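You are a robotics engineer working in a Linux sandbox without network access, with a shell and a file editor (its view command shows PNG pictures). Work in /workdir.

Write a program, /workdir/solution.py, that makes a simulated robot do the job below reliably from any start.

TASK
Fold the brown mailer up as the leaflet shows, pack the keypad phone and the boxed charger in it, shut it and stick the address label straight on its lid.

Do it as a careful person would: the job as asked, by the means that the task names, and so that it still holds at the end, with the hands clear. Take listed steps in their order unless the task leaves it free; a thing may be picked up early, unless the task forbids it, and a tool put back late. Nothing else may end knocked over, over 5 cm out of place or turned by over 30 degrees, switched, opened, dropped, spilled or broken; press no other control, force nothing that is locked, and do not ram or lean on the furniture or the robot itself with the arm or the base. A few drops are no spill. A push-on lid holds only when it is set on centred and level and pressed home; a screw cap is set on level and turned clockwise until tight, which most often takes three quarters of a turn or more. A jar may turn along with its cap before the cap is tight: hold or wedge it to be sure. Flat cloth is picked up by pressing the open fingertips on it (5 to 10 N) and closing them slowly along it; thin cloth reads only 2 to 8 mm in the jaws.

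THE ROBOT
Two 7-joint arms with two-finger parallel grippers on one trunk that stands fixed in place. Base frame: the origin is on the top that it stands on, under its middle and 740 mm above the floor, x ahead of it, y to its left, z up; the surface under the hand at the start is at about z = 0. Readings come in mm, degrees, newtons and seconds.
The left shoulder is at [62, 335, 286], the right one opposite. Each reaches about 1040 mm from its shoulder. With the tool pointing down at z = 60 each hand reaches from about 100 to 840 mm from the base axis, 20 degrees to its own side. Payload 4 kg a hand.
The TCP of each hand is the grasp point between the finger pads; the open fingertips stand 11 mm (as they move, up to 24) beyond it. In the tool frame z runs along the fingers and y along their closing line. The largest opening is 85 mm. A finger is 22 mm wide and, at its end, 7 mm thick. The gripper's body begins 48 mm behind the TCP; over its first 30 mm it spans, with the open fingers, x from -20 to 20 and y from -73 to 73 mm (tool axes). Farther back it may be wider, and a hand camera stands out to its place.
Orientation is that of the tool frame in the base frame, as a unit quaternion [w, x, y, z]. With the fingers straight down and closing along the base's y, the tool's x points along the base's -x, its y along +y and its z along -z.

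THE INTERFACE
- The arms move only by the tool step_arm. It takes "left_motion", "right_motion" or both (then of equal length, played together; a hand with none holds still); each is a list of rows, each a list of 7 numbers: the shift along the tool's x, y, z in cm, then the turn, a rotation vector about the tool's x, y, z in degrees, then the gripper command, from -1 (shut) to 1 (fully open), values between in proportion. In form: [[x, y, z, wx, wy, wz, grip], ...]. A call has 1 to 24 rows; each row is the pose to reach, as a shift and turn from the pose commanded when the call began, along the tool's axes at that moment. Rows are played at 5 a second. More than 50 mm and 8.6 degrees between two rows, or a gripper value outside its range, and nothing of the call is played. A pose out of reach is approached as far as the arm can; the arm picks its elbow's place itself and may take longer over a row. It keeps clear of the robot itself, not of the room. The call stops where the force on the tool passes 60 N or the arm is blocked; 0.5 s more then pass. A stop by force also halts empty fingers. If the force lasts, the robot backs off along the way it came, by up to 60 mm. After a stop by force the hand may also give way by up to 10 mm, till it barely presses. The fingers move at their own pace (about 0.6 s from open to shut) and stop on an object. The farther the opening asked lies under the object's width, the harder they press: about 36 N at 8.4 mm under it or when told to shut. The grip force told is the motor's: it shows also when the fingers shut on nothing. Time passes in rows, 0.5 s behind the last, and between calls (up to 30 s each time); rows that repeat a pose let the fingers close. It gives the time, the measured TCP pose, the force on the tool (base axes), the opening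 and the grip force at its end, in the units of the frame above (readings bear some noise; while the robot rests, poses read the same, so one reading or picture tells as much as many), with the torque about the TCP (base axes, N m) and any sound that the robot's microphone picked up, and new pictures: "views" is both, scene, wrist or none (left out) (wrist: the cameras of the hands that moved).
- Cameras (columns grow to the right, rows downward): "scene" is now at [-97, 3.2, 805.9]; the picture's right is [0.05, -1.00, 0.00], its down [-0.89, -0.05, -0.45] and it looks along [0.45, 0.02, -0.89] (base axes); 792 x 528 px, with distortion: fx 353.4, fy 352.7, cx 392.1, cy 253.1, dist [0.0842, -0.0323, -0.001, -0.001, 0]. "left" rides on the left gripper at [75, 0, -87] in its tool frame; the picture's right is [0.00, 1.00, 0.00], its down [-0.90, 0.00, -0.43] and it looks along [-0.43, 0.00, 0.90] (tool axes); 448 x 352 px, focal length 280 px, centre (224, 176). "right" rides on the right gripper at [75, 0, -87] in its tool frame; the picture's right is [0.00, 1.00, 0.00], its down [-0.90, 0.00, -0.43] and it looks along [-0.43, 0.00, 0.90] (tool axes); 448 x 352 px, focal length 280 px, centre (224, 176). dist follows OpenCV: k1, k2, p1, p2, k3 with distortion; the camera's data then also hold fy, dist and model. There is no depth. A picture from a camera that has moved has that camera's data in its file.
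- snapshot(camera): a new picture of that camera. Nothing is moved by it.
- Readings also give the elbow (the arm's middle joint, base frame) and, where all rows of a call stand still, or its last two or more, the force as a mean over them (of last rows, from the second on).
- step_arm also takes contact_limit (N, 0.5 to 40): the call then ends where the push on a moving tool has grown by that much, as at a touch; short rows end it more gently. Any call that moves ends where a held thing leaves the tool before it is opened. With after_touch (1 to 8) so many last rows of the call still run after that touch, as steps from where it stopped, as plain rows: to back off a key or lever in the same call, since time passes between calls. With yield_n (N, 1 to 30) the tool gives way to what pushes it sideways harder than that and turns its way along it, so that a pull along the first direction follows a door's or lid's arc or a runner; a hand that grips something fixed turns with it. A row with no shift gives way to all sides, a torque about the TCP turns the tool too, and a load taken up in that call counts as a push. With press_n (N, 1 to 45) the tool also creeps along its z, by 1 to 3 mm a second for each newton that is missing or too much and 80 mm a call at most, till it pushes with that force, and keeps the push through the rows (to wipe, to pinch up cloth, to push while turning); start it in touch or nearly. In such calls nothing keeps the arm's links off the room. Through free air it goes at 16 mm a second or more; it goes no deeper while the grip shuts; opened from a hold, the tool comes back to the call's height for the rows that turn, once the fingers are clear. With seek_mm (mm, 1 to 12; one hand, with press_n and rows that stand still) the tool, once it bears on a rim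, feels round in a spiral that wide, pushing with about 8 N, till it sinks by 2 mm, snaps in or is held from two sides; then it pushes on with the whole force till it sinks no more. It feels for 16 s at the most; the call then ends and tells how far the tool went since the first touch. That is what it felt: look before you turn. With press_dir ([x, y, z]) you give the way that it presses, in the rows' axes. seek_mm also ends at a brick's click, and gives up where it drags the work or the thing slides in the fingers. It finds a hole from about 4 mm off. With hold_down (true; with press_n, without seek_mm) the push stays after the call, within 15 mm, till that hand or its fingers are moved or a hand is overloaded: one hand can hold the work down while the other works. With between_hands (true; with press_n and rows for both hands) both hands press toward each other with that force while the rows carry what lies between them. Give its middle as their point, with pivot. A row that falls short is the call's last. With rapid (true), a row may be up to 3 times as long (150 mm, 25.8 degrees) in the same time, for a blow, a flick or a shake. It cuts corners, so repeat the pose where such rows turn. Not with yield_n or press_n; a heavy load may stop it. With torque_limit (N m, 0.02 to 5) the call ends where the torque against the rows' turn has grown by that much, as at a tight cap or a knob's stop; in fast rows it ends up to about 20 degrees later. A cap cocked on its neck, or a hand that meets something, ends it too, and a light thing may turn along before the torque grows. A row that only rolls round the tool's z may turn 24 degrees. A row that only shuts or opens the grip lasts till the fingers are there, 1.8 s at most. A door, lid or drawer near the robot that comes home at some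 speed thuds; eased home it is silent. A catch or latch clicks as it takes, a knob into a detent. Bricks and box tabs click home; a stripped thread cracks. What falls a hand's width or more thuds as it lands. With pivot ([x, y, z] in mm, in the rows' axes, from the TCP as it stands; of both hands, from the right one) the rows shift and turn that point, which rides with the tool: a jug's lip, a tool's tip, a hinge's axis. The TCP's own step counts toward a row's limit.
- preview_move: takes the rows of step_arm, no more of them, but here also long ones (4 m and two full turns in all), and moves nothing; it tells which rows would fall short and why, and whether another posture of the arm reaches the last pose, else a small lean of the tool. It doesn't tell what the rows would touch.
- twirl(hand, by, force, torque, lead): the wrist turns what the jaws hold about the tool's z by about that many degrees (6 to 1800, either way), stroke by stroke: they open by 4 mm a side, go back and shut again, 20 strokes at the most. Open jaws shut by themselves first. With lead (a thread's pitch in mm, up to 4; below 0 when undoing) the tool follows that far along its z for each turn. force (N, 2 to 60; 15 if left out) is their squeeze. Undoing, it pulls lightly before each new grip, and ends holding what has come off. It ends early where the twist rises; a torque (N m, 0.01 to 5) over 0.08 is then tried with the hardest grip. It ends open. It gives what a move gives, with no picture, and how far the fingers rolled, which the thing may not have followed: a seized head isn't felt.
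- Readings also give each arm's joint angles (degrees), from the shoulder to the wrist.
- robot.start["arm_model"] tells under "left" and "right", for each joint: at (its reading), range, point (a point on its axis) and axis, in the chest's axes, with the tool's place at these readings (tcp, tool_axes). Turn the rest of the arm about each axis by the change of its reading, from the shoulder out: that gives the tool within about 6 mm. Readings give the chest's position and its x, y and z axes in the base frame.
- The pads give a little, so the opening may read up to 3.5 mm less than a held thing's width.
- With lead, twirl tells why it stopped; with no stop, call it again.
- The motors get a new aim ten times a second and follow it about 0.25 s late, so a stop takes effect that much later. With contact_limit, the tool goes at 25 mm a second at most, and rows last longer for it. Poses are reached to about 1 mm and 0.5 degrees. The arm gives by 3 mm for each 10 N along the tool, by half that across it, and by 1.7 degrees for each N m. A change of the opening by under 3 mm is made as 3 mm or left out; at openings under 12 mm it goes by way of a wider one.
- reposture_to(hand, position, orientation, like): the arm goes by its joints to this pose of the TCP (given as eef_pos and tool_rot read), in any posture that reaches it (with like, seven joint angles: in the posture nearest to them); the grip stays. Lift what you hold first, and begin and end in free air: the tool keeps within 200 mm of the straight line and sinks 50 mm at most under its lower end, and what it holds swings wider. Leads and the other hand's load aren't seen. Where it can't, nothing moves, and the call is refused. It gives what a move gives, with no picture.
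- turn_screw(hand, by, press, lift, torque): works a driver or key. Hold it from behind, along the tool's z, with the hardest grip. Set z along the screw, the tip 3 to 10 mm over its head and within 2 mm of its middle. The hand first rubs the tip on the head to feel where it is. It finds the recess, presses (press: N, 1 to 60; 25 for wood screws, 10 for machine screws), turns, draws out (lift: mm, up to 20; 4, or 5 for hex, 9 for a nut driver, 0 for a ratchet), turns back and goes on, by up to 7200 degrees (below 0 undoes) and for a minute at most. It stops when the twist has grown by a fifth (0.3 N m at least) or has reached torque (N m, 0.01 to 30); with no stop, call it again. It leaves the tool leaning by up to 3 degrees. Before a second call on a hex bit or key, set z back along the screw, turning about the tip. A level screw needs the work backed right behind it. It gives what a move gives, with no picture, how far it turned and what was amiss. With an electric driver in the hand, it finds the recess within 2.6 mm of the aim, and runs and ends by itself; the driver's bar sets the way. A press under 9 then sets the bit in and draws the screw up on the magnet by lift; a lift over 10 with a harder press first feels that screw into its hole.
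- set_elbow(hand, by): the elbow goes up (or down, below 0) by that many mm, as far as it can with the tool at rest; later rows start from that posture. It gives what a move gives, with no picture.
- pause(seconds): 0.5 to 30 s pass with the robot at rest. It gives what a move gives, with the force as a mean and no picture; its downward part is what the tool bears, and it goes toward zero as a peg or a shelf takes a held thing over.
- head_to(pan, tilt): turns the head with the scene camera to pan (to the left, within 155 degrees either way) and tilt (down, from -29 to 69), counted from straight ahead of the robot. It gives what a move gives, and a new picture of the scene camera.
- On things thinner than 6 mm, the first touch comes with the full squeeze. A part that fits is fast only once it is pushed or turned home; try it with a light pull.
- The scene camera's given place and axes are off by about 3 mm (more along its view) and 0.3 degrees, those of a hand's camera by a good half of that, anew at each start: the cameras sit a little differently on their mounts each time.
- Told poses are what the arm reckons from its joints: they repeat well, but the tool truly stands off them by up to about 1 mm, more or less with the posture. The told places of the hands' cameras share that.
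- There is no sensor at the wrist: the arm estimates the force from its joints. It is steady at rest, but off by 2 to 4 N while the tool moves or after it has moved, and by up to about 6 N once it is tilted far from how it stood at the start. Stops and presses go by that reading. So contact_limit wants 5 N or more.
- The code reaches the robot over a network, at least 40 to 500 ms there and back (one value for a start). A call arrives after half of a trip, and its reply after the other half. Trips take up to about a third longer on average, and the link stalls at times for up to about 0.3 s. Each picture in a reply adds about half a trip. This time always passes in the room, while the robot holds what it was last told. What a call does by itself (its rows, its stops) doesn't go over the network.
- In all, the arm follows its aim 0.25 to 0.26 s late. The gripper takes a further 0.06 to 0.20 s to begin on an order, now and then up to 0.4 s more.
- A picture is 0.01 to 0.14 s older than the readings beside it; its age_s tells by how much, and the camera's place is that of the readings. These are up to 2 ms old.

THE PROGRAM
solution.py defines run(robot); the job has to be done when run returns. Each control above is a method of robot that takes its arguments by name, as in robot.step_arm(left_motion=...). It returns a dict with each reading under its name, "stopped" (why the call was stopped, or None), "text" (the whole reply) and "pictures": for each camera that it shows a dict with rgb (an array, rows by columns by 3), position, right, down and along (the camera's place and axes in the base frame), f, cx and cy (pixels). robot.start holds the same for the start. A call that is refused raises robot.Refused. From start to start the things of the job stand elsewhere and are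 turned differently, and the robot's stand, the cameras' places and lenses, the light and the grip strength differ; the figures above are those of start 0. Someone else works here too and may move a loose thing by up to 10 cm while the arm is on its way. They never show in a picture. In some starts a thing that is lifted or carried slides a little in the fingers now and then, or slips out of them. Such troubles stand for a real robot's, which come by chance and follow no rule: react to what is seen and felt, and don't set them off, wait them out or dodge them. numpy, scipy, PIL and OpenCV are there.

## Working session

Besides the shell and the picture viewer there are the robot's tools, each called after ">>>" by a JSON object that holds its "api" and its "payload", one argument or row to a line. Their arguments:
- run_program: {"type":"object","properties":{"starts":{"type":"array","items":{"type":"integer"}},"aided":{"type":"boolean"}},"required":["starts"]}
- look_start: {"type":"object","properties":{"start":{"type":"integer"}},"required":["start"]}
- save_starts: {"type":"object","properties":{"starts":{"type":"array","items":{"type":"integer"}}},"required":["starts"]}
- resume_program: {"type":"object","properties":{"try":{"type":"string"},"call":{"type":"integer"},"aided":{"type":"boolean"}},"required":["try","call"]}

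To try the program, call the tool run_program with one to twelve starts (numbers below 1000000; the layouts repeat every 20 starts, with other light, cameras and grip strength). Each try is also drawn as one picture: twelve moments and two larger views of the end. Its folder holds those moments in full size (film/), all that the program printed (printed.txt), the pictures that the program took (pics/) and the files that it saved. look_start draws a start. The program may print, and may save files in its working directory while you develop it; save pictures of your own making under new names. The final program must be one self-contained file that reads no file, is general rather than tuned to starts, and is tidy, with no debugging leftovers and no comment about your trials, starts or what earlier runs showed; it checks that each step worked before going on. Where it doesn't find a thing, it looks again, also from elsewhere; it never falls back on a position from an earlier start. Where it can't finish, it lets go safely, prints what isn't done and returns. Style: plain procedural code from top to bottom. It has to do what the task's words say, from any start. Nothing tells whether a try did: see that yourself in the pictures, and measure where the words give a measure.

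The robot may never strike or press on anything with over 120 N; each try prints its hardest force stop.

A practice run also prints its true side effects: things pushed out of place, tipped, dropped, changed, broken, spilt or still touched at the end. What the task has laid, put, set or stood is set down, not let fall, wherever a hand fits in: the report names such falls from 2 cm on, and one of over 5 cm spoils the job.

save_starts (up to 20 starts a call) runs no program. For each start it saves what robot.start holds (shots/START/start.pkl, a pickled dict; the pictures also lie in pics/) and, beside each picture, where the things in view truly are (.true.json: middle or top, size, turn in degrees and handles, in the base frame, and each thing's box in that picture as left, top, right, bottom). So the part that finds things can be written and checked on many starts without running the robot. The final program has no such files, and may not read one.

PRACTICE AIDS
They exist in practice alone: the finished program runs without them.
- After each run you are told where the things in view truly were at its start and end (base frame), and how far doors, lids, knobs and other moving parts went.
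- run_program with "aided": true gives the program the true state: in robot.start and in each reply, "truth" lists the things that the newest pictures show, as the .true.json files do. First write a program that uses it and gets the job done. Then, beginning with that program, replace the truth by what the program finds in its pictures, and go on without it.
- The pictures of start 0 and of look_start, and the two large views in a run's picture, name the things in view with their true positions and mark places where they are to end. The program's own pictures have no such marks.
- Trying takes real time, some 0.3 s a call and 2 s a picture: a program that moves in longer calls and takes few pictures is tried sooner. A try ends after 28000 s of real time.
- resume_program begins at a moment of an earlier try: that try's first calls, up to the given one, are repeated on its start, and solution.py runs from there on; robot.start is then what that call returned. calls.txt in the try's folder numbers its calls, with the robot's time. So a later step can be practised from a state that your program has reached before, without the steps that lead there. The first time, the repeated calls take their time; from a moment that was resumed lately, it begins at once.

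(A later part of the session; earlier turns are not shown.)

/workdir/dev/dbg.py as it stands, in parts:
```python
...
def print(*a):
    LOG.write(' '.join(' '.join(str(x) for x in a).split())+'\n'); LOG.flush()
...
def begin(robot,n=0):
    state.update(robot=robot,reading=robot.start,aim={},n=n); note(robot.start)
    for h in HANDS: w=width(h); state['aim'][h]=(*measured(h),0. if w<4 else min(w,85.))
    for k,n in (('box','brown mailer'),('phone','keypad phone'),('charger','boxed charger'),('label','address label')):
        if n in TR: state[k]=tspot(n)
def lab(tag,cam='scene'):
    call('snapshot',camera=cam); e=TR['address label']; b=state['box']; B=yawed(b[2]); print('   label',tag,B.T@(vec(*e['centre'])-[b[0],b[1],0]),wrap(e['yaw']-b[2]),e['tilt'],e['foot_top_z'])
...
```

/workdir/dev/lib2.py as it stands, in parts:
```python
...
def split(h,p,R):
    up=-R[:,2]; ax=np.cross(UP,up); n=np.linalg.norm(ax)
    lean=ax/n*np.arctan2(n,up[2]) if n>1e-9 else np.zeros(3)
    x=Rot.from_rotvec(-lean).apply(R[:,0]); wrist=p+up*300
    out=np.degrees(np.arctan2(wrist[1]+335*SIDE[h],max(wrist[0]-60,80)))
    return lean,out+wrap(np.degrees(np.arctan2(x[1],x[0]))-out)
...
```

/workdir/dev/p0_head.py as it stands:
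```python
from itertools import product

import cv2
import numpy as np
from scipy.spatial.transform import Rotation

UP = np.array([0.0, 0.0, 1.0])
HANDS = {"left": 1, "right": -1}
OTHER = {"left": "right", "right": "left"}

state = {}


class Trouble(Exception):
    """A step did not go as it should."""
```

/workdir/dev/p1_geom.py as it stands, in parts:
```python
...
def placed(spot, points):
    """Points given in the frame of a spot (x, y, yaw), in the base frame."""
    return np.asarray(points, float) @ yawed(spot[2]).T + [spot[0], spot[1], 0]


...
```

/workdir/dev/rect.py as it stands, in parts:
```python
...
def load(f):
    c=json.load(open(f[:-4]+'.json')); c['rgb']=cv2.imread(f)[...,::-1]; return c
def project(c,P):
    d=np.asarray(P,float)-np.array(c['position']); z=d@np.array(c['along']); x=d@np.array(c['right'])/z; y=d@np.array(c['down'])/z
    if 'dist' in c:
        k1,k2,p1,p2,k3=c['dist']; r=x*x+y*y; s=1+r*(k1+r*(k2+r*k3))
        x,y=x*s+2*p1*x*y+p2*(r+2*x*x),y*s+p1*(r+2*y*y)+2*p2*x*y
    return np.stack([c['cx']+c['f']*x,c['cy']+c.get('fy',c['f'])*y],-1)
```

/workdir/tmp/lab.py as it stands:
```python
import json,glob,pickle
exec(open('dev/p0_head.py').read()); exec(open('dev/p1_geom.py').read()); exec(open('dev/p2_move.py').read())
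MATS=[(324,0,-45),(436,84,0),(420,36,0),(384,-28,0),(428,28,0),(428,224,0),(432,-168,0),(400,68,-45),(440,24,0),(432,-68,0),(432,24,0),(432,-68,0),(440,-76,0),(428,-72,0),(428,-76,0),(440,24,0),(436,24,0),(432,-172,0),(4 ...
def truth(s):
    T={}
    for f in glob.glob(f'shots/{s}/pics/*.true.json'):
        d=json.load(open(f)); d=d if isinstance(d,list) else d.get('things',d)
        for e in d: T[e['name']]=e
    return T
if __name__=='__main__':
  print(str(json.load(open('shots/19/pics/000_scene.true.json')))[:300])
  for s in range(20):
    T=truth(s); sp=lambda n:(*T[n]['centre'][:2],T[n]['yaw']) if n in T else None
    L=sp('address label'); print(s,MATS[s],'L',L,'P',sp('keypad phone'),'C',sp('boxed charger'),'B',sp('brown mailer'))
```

View /workdir/tmp/a.png

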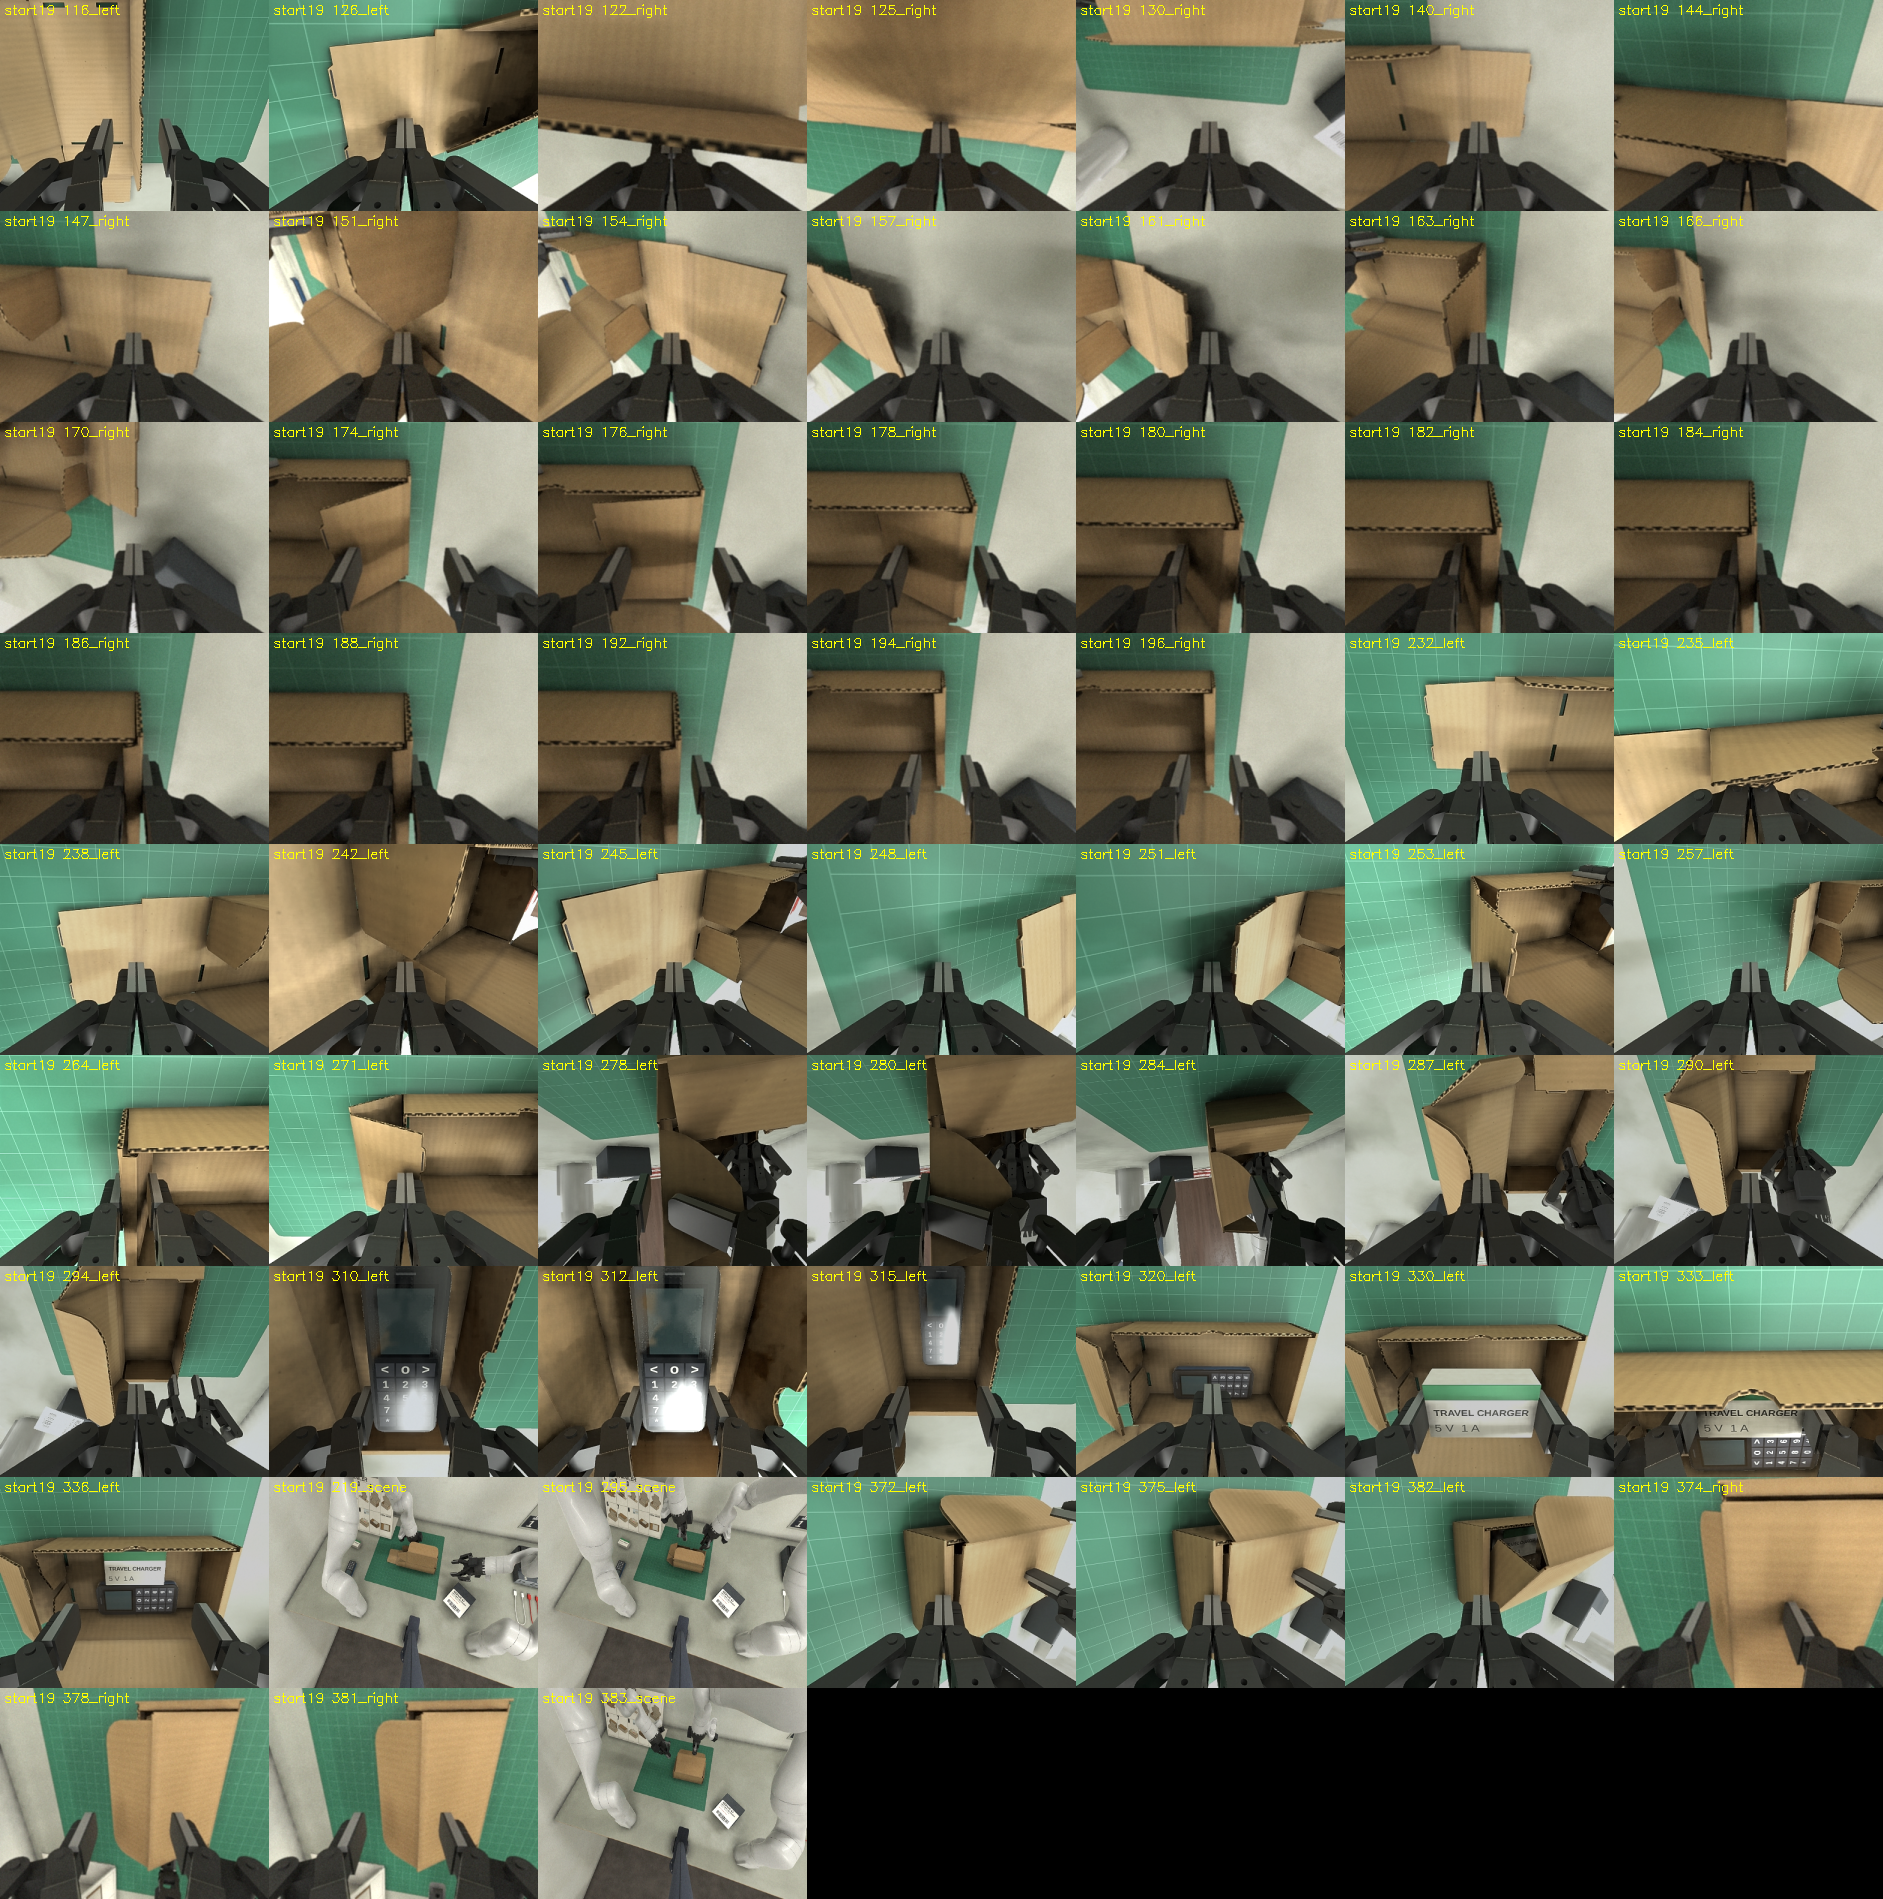

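```bash
cd /workdir; cat > tmp/c.py <<'E'
import json,glob,cv2,numpy as np
rows=[]
for name in ('keypad phone','boxed charger','address label'):
  for cams in (('scene',),('left','right')):
    ims=[]
    for s in range(20):
        for cam in cams:
            T={e['name']:e for e in json.load(open(f'shots/{s}/pics/000_{cam}.true.json'))['things']}
            if name in T:
                im=cv2.imread(f'shots/{s}/pics/000_{cam}.png'); b=T[name]['box']; c=((b[0]+b[2])/2,(b[1]+b[3])/2); r=int(max(b[2]-b[0],b[3]-b[1])*1.6)
                if not(0<c[0]<im.shape[1] and 0<c[1]<im.shape[0]): continue
                t=cv2.resize(cv2.getRectSubPix(im,(r,r),c),(150,150),interpolation=cv2.INTER_CUBIC); cv2.putText(t,f'{s}{cam[0]}',(2,12),0,.45,(0,255,255)); ims.append(t)
    ims=ims[:12]
    while len(ims)<12: ims.append(np.zeros((150,150,3),np.uint8))
    rows.append(np.hstack(ims))
cv2.imwrite('tmp/a.png',np.vstack(rows))
E
python3 tmp/c.py; for s in 0 1 2 3 4 5; do python3 -c "
import pickle,numpy as np
from scipy.spatial.transform import Rotation as R
s=pickle.load(open('shots/$s/start.pkl','rb'))
for h in ('left','right'):
    p=s['pictures'][h]; w,x,y,z=s[h+'_tool_rot']; M=R.from_quat([x,y,z,w]).as_matrix()
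    print(h,(M.T@(np.array(p['position'])-s[h+'_eef_pos'])).round(1),(M.T@p['along']).round(3),(M.T@p['right']).round(3),p['f'],p['cx'],p['cy'],s[h+'_width'],p['rgb'].shape,p['rgb'].dtype)
"; done
```

```text
left [ 75.4   0.4 -88.1] [-0.43   0.     0.903] [ 0.  1. -0.] 279.5 224.0 176.0 85.3 (352, 448, 3) uint8
right [ 74.7   0.1 -86.1] [-0.429  0.001  0.903] [ 0.     1.    -0.001] 279.5 224.0 176.0 85.3 (352, 448, 3) uint8
left [ 74.9  -0.8 -88.7] [-0.43   0.001  0.903] [ 0.001  1.    -0.001] 279.5 224.0 176.0 85.0 (352, 448, 3) uint8
right [ 75.6  -0.2 -85.6] [-0.432  0.002  0.902] [ 0.001  1.    -0.002] 279.5 224.0 176.0 85.0 (352, 448, 3) uint8
left [ 74.1   0.3 -88. ] [-0.429 -0.002  0.903] [-0.001  1.     0.002] 279.5 224.0 176.0 85.0 (352, 448, 3) uint8
right [ 74.8  -0.3 -85.8] [-0.429 -0.002  0.903] [0.    1.    0.002] 279.5 224.0 176.0 85.0 (352, 448, 3) uint8
left [ 75.2   0.8 -88. ] [-0.431  0.     0.902] [0.001 1.    0.   ] 279.5 224.0 176.0 85.1 (352, 448, 3) uint8
right [ 74.4   0.1 -86.2] [-0.43   0.001  0.903] [ 0.     1.    -0.001] 279.5 224.0 176.0 85.1 (352, 448, 3) uint8
left [ 74.3   0.3 -88. ] [-0.428  0.003  0.904] [ 0.002  1.    -0.002] 279.5 224.0 176.0 85.2 (352, 448, 3) uint8
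right [ 74.6  -0.2 -86.2] [-0.429  0.001  0.903] [ 0.002  1.    -0.   ] 279.5 224.0 176.0 85.2 (352, 448, 3) uint8
left [ 75.8   0.2 -88. ] [-0.429 -0.002  0.903] [-0.003  1.     0.001] 279.5 224.0 176.0 85.3 (352, 448, 3) uint8
right [ 75.1   0.3 -85.8] [-0.43  -0.001  0.903] [-0.003  1.    -0.   ] 279.5 224.0 176.0 85.3 (352, 448, 3) uint8Traceback (most recent call last):
  File "/workdir/tmp/c.py", line 10, in <module>
    im=cv2.imread(f'shots/{s}/pics/000_{cam}.png'); b=T[name]['box']; c=((b[0]+b[2])/2,(b[1]+b[3])/2); r=int(max(b[2]-b[0],b[3]-b[1])*1.6)
                                                      ~~~~~~~^^^^^^^
KeyError: 'box'
```

View /workdir/tmp/a.png

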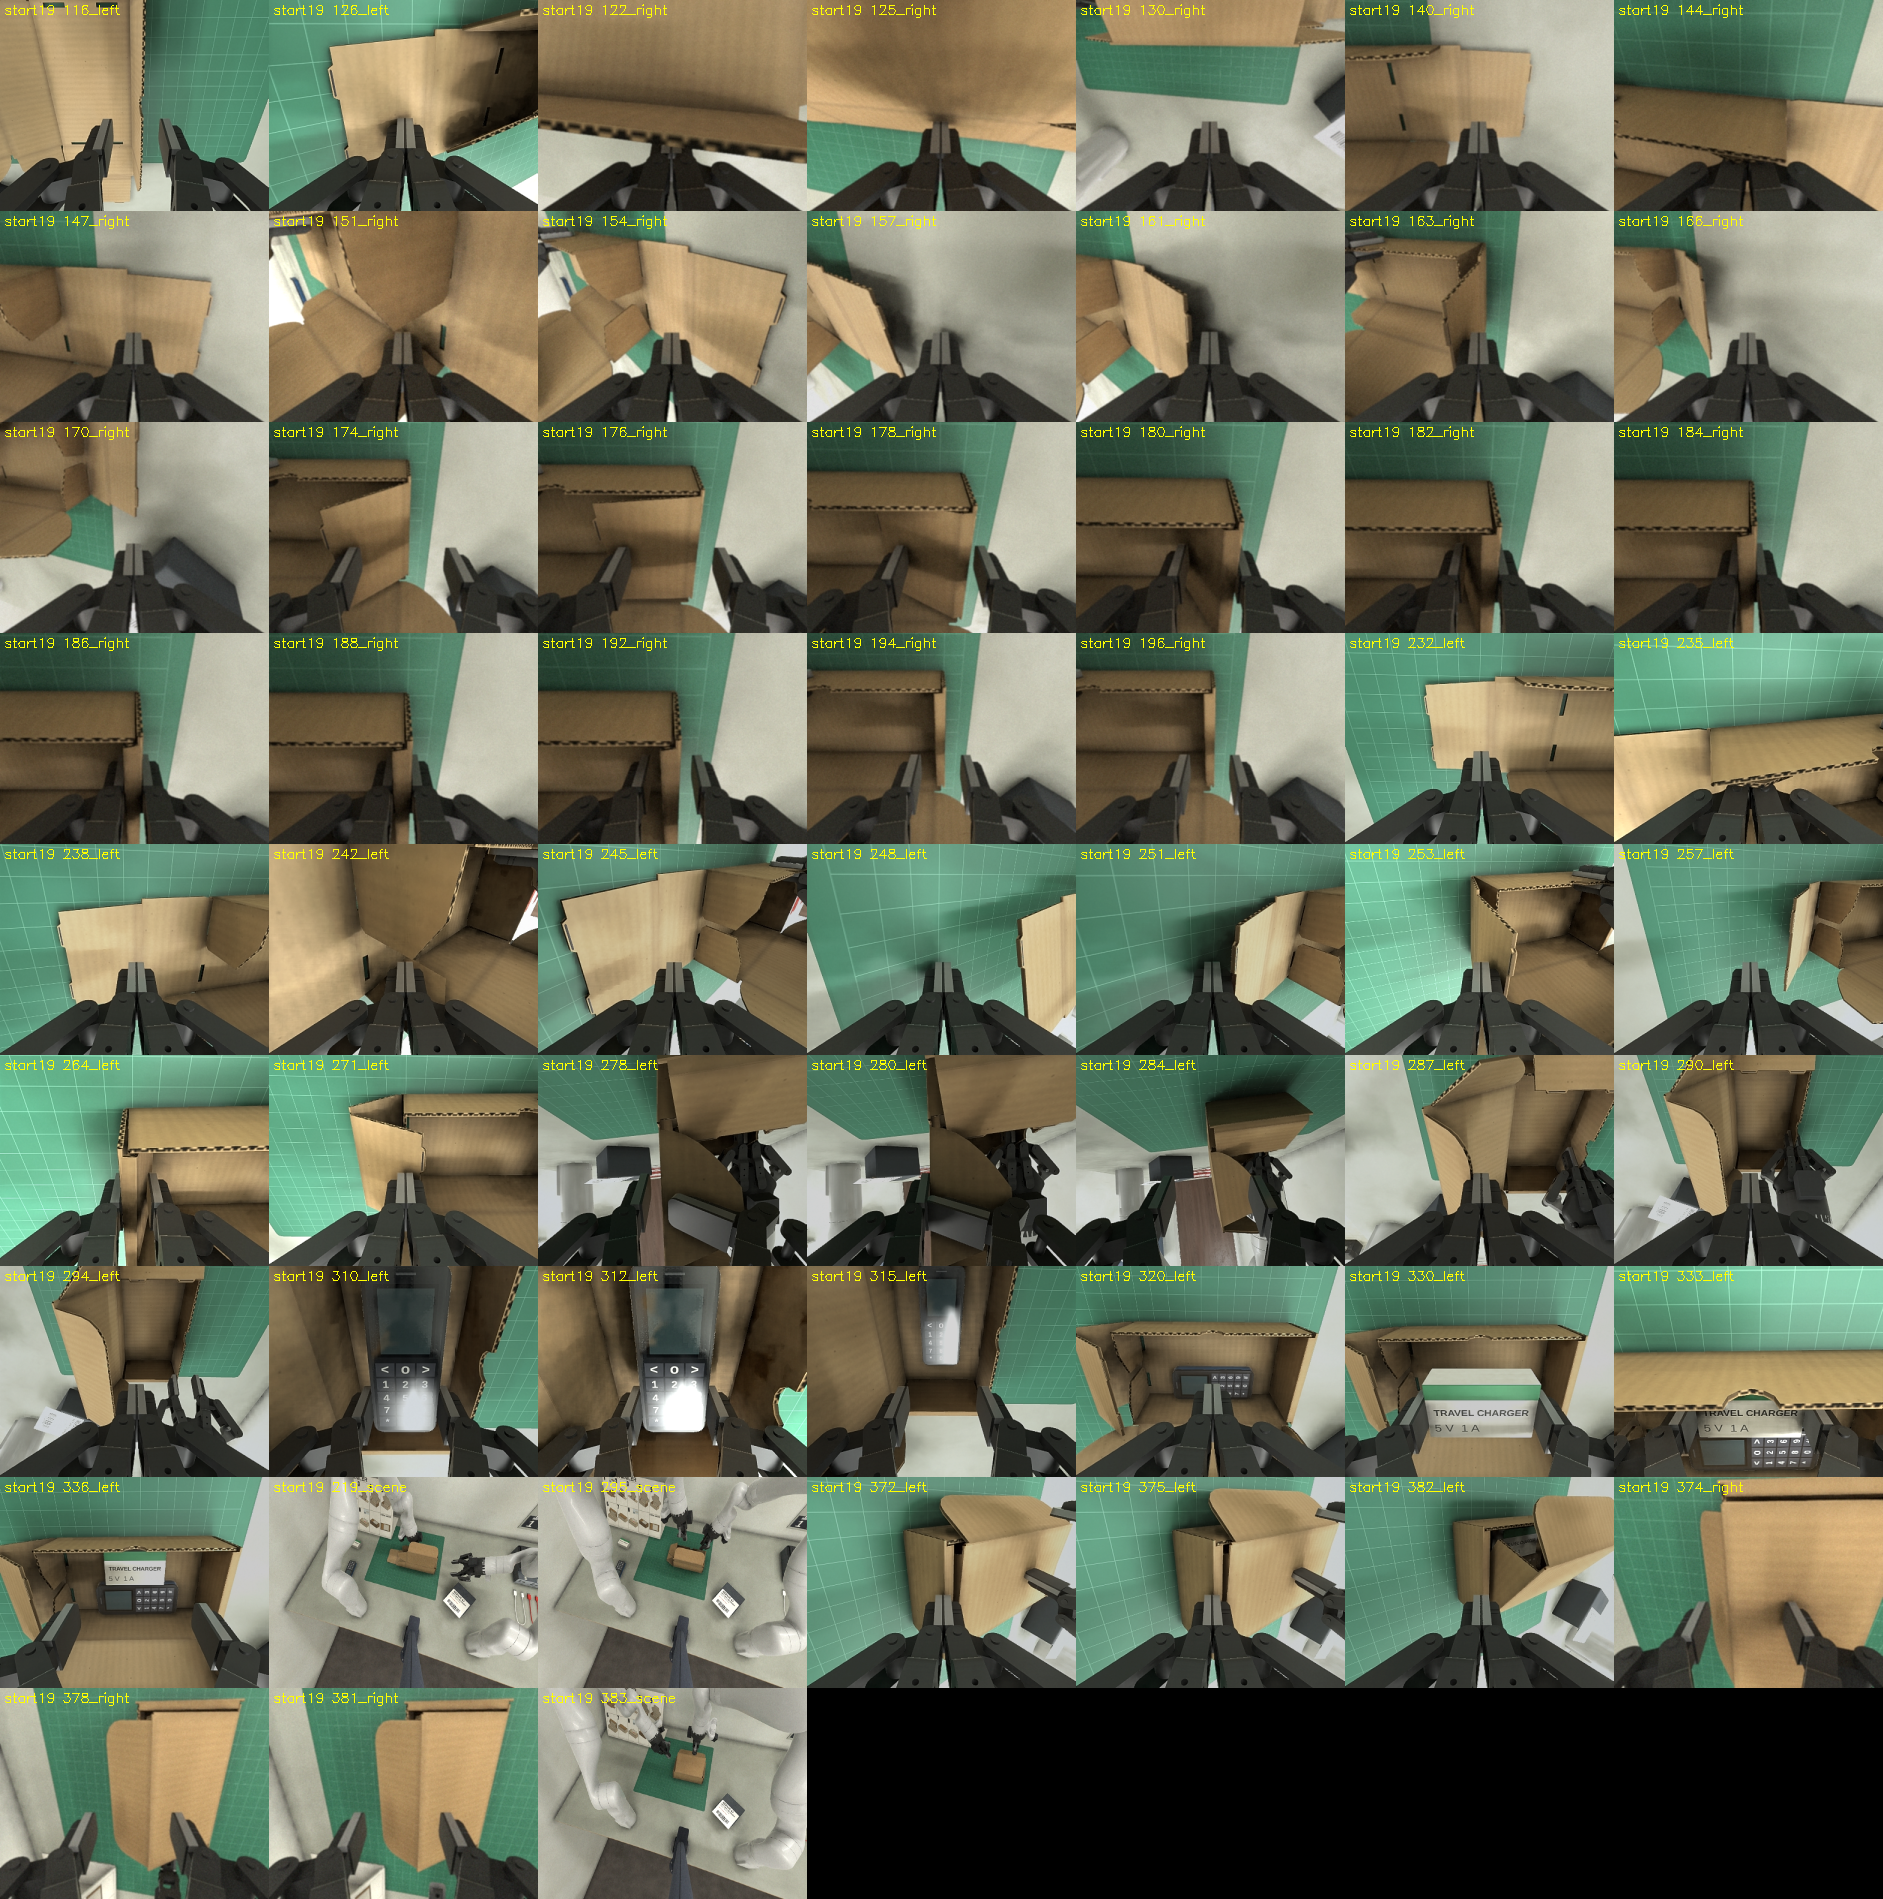

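```bash
cd /workdir; sed -i "s/if name in T:/if 'box' in T.get(name,{}):/" tmp/c.py; python3 tmp/c.py
```

```text
(no output)
```

View /workdir/tmp/a.png

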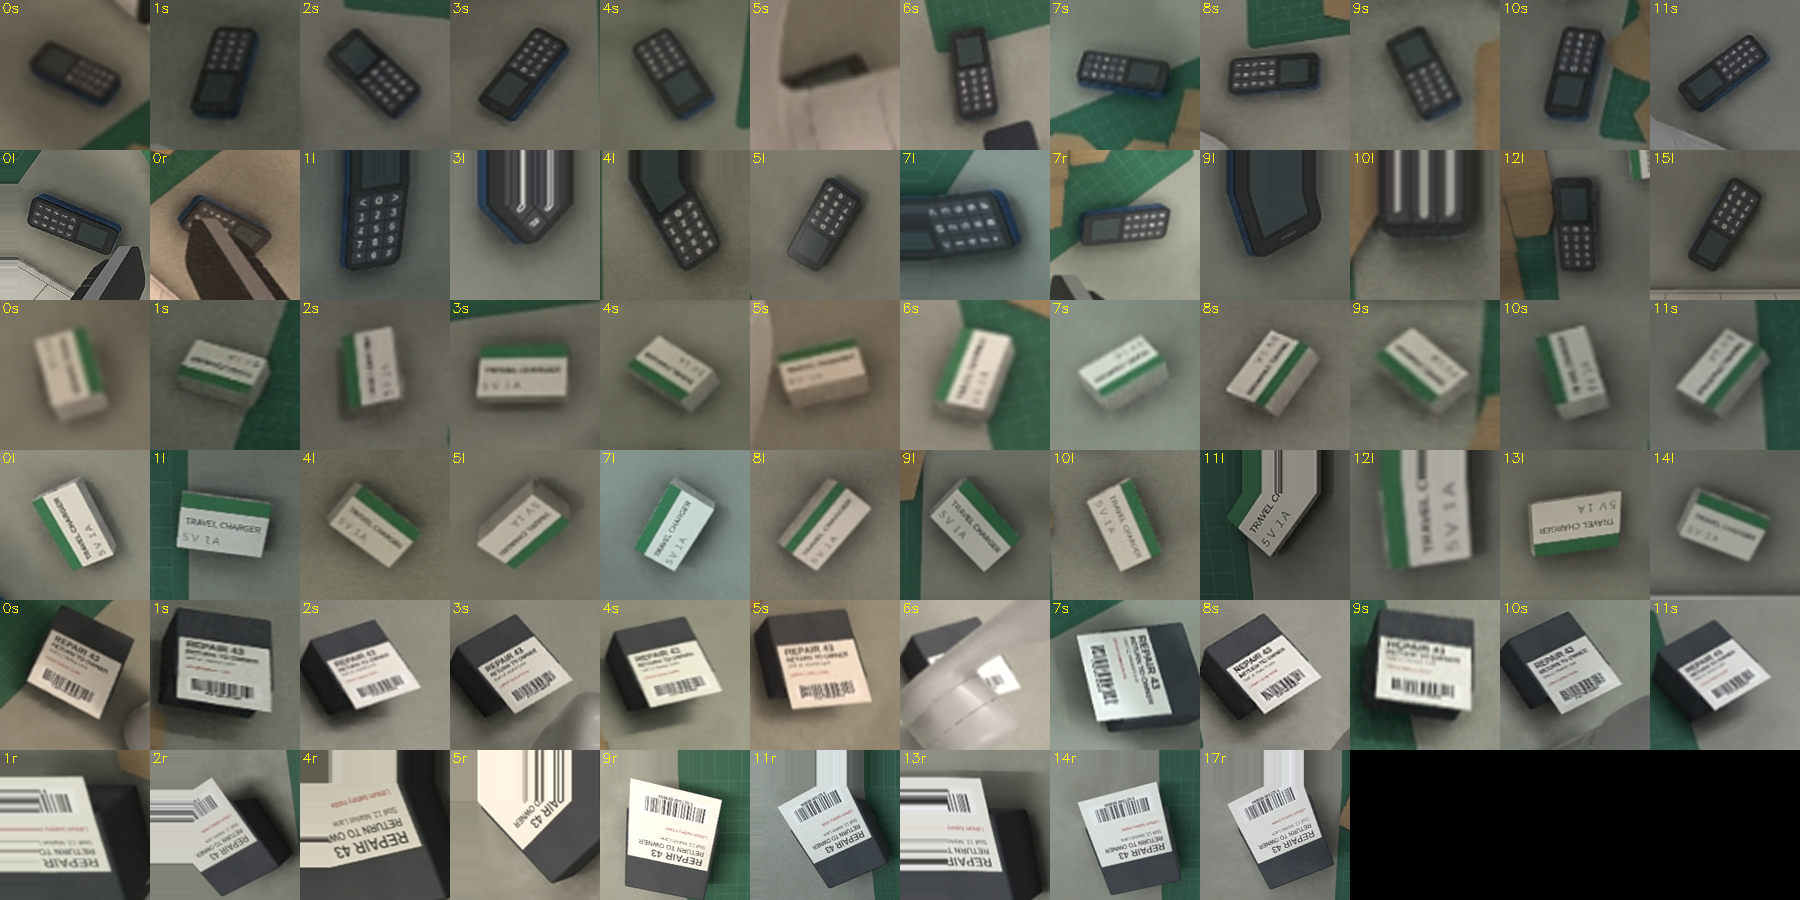

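```bash
cd /workdir; cat > tmp/c2.py <<'E'
import sys; sys.path.insert(0,'dev'); from rect import *
exec(open('tmp/lab.py').read().split("if __name__")[0])
np.set_printoptions(precision=2,suppress=True,linewidth=200)
fing=[]
for s in list(range(20))+[21,41,61,81,101]:
    T=truth(s); sp=(*T['brown mailer']['centre'][:2],T['brown mailer']['yaw']); out=f'{s:3d} '
    for cam in ('scene','left','right'):
        c=load(f'shots/{s}/pics/000_{cam}.png'); im=cv2.GaussianBlur(c['rgb'].astype(np.float32),(0,0),1.2); lg=np.log(im+4)
        br=lg[...,0]-lg[...,2]; gn=lg[...,1]-(lg[...,0]+lg[...,2])/2
        def at(P):
            uv=project(c,P).round().astype(int); ok=(uv[:,0]>=0)&(uv[:,0]<im.shape[1])&(uv[:,1]>=0)&(uv[:,1]<im.shape[0]); uv=uv[ok]; uv=uv[im[uv[:,1],uv[:,0]].max(1)>60]
            return '%5.2f %5.2f'%(np.median(br[uv[:,1],uv[:,0]]),np.median(gn[uv[:,1],uv[:,0]])) if len(uv)>20 else '  -     -  '
        card=placed(sp,[(u,v,3) for u in range(-80,81,10) for v in range(-100,200,10)]+[(u,v,3) for u in range(-220,220,10) for v in range(-40,41,10)])
        ok=(im.max(2)>70); h,e1,e2=np.histogram2d(br[ok],gn[ok],bins=(60,40),range=((-.6,.9),(-.4,.6))); 
        neutral=ok&(gn<.2)&(br<.45)&(br>-.35)
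        out+=f'| {cam[0]} card {at(card)} neu {np.median(br[neutral]):5.2f} {np.median(gn[neutral]):5.2f} '
        if cam!='scene': fing.append(c['rgb'][190:300,40:140])
    print(out)
cv2.imwrite('tmp/a.png',cv2.resize(np.vstack([np.hstack(fing[i:i+10]) for i in range(0,30,10)])[...,::-1],None,fx=1.9,fy=1.9))
E
python3 tmp/c2.py
```

```text
  0 | s card  0.62  0.06 neu  0.18  0.02 | l card  0.51  0.06 neu  0.10  0.05 | r card  0.70  0.05 neu  0.30  0.01 
  1 | s card  0.48  0.08 neu  0.07  0.06 | l card  0.39  0.08 neu  0.00  0.07 | r card  0.50  0.08 neu  0.11  0.06 
  2 | s card  0.50  0.05 neu  0.09  0.03 | l card  0.43  0.08 neu  0.06  0.07 | r card  0.48  0.06 neu  0.08  0.04 
  3 | s card  0.52  0.06 neu  0.12  0.04 | l card  0.46  0.06 neu  0.08  0.04 | r card  0.53  0.06 neu  0.13  0.04 
  4 | s card  0.53  0.09 neu  0.13  0.07 | l card  0.56  0.09 neu  0.18  0.07 | r card  0.56  0.09 neu  0.16  0.07 
  5 | s card  0.65  0.06 neu  0.24  0.03 | l card  0.52  0.07 neu  0.13  0.05 | r card  0.56  0.06 neu  0.16  0.04 
  6 | s card  0.53  0.06 neu  0.13  0.02 | l card  0.51  0.05 neu  0.14  0.02 | r card  0.54  0.05 neu  0.14  0.03 
  7 | s card  0.41  0.08 neu -0.00  0.05 | l card   -     -   neu -0.06  0.07 | r card  0.47  0.08 neu  0.09  0.05 
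  8 | s card  0.50  0.05 neu  0.09  0.02 | l card  0.52  0.05 neu  0.14  0.03 | r card  0.49  0.05 neu  0.08  0.03 
  9 | s card  0.48  0.07 neu  0.07  0.04 | l card  0.45  0.07 neu  0.07  0.05 | r card  0.52  0.07 neu  0.12  0.04 
 10 | s card  0.43  0.07 neu  0.03  0.04 | l card  0.50  0.07 neu  0.12  0.05 | r card  0.43  0.07 neu  0.04  0.05 
 11 | s card  0.42  0.05 neu  0.03  0.03 | l card   -     -   neu  0.07  0.04 | r card  0.39  0.06 neu -0.01  0.05 
 12 | s card  0.51  0.04 neu  0.09  0.01 | l card  0.45  0.05 neu  0.07  0.04 | r card  0.49  0.04 neu  0.10  0.03 
 13 | s card  0.50  0.07 neu  0.10  0.05 | l card  0.50  0.07 neu  0.12  0.05 | r card  0.47  0.06 neu  0.06  0.04 
 14 | s card  0.49  0.04 neu  0.09  0.01 | l card  0.42  0.07 neu  0.05  0.05 | r card  0.41  0.06 neu  0.02  0.05 
 15 | s card  0.62  0.05 neu  0.20  0.01 | l card  0.51  0.07 neu  0.13  0.05 | r card  0.45  0.06 neu  0.06  0.04 
 16 | s card  0.53  0.04 neu  0.13  0.02 | l card  0.46  0.05 neu  0.07  0.02 | r card  0.54  0.06 neu  0.13  0.04 
 17 | s card  0.51  0.04 neu  0.10  0.02 | l card  0.53  0.04 neu  0.15  0.03 | r card  0.44  0.06 neu  0.04  0.04 
 18 | s card  0.47  0.06 neu  0.08  0.03 | l card  0.46  0.06 neu  0.09  0.04 | r card  0.43  0.06 neu  0.05  0.05 
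 19 | s card  0.51  0.07 neu  0.10  0.04 | l card  0.47  0.08 neu  0.09  0.06 | r card  0.50  0.08 neu  0.10  0.05 
 21 | s card  0.45  0.06 neu  0.05  0.03 | l card  0.44  0.06 neu  0.07  0.04 | r card  0.44  0.05 neu  0.05  0.03 
 41 | s card  0.41  0.05 neu  0.02  0.03 | l card   -     -   neu  0.07  0.02 | r card  0.46  0.03 neu  0.07  0.01 
 61 | s card  0.47  0.07 neu  0.07  0.04 | l card  0.54  0.07 neu  0.16  0.05 | r card  0.49  0.07 neu  0.10  0.04 
 81 | s card  0.60  0.07 neu  0.18  0.04 | l card  0.55  0.07 neu  0.16  0.05 | r card  0.55  0.07 neu  0.14  0.04 
101 | s card  0.41  0.06 neu  0.01  0.04 | l card   -     -   neu  0.13  0.03 | r card  0.53  0.06 neu  0.13  0.04 
```

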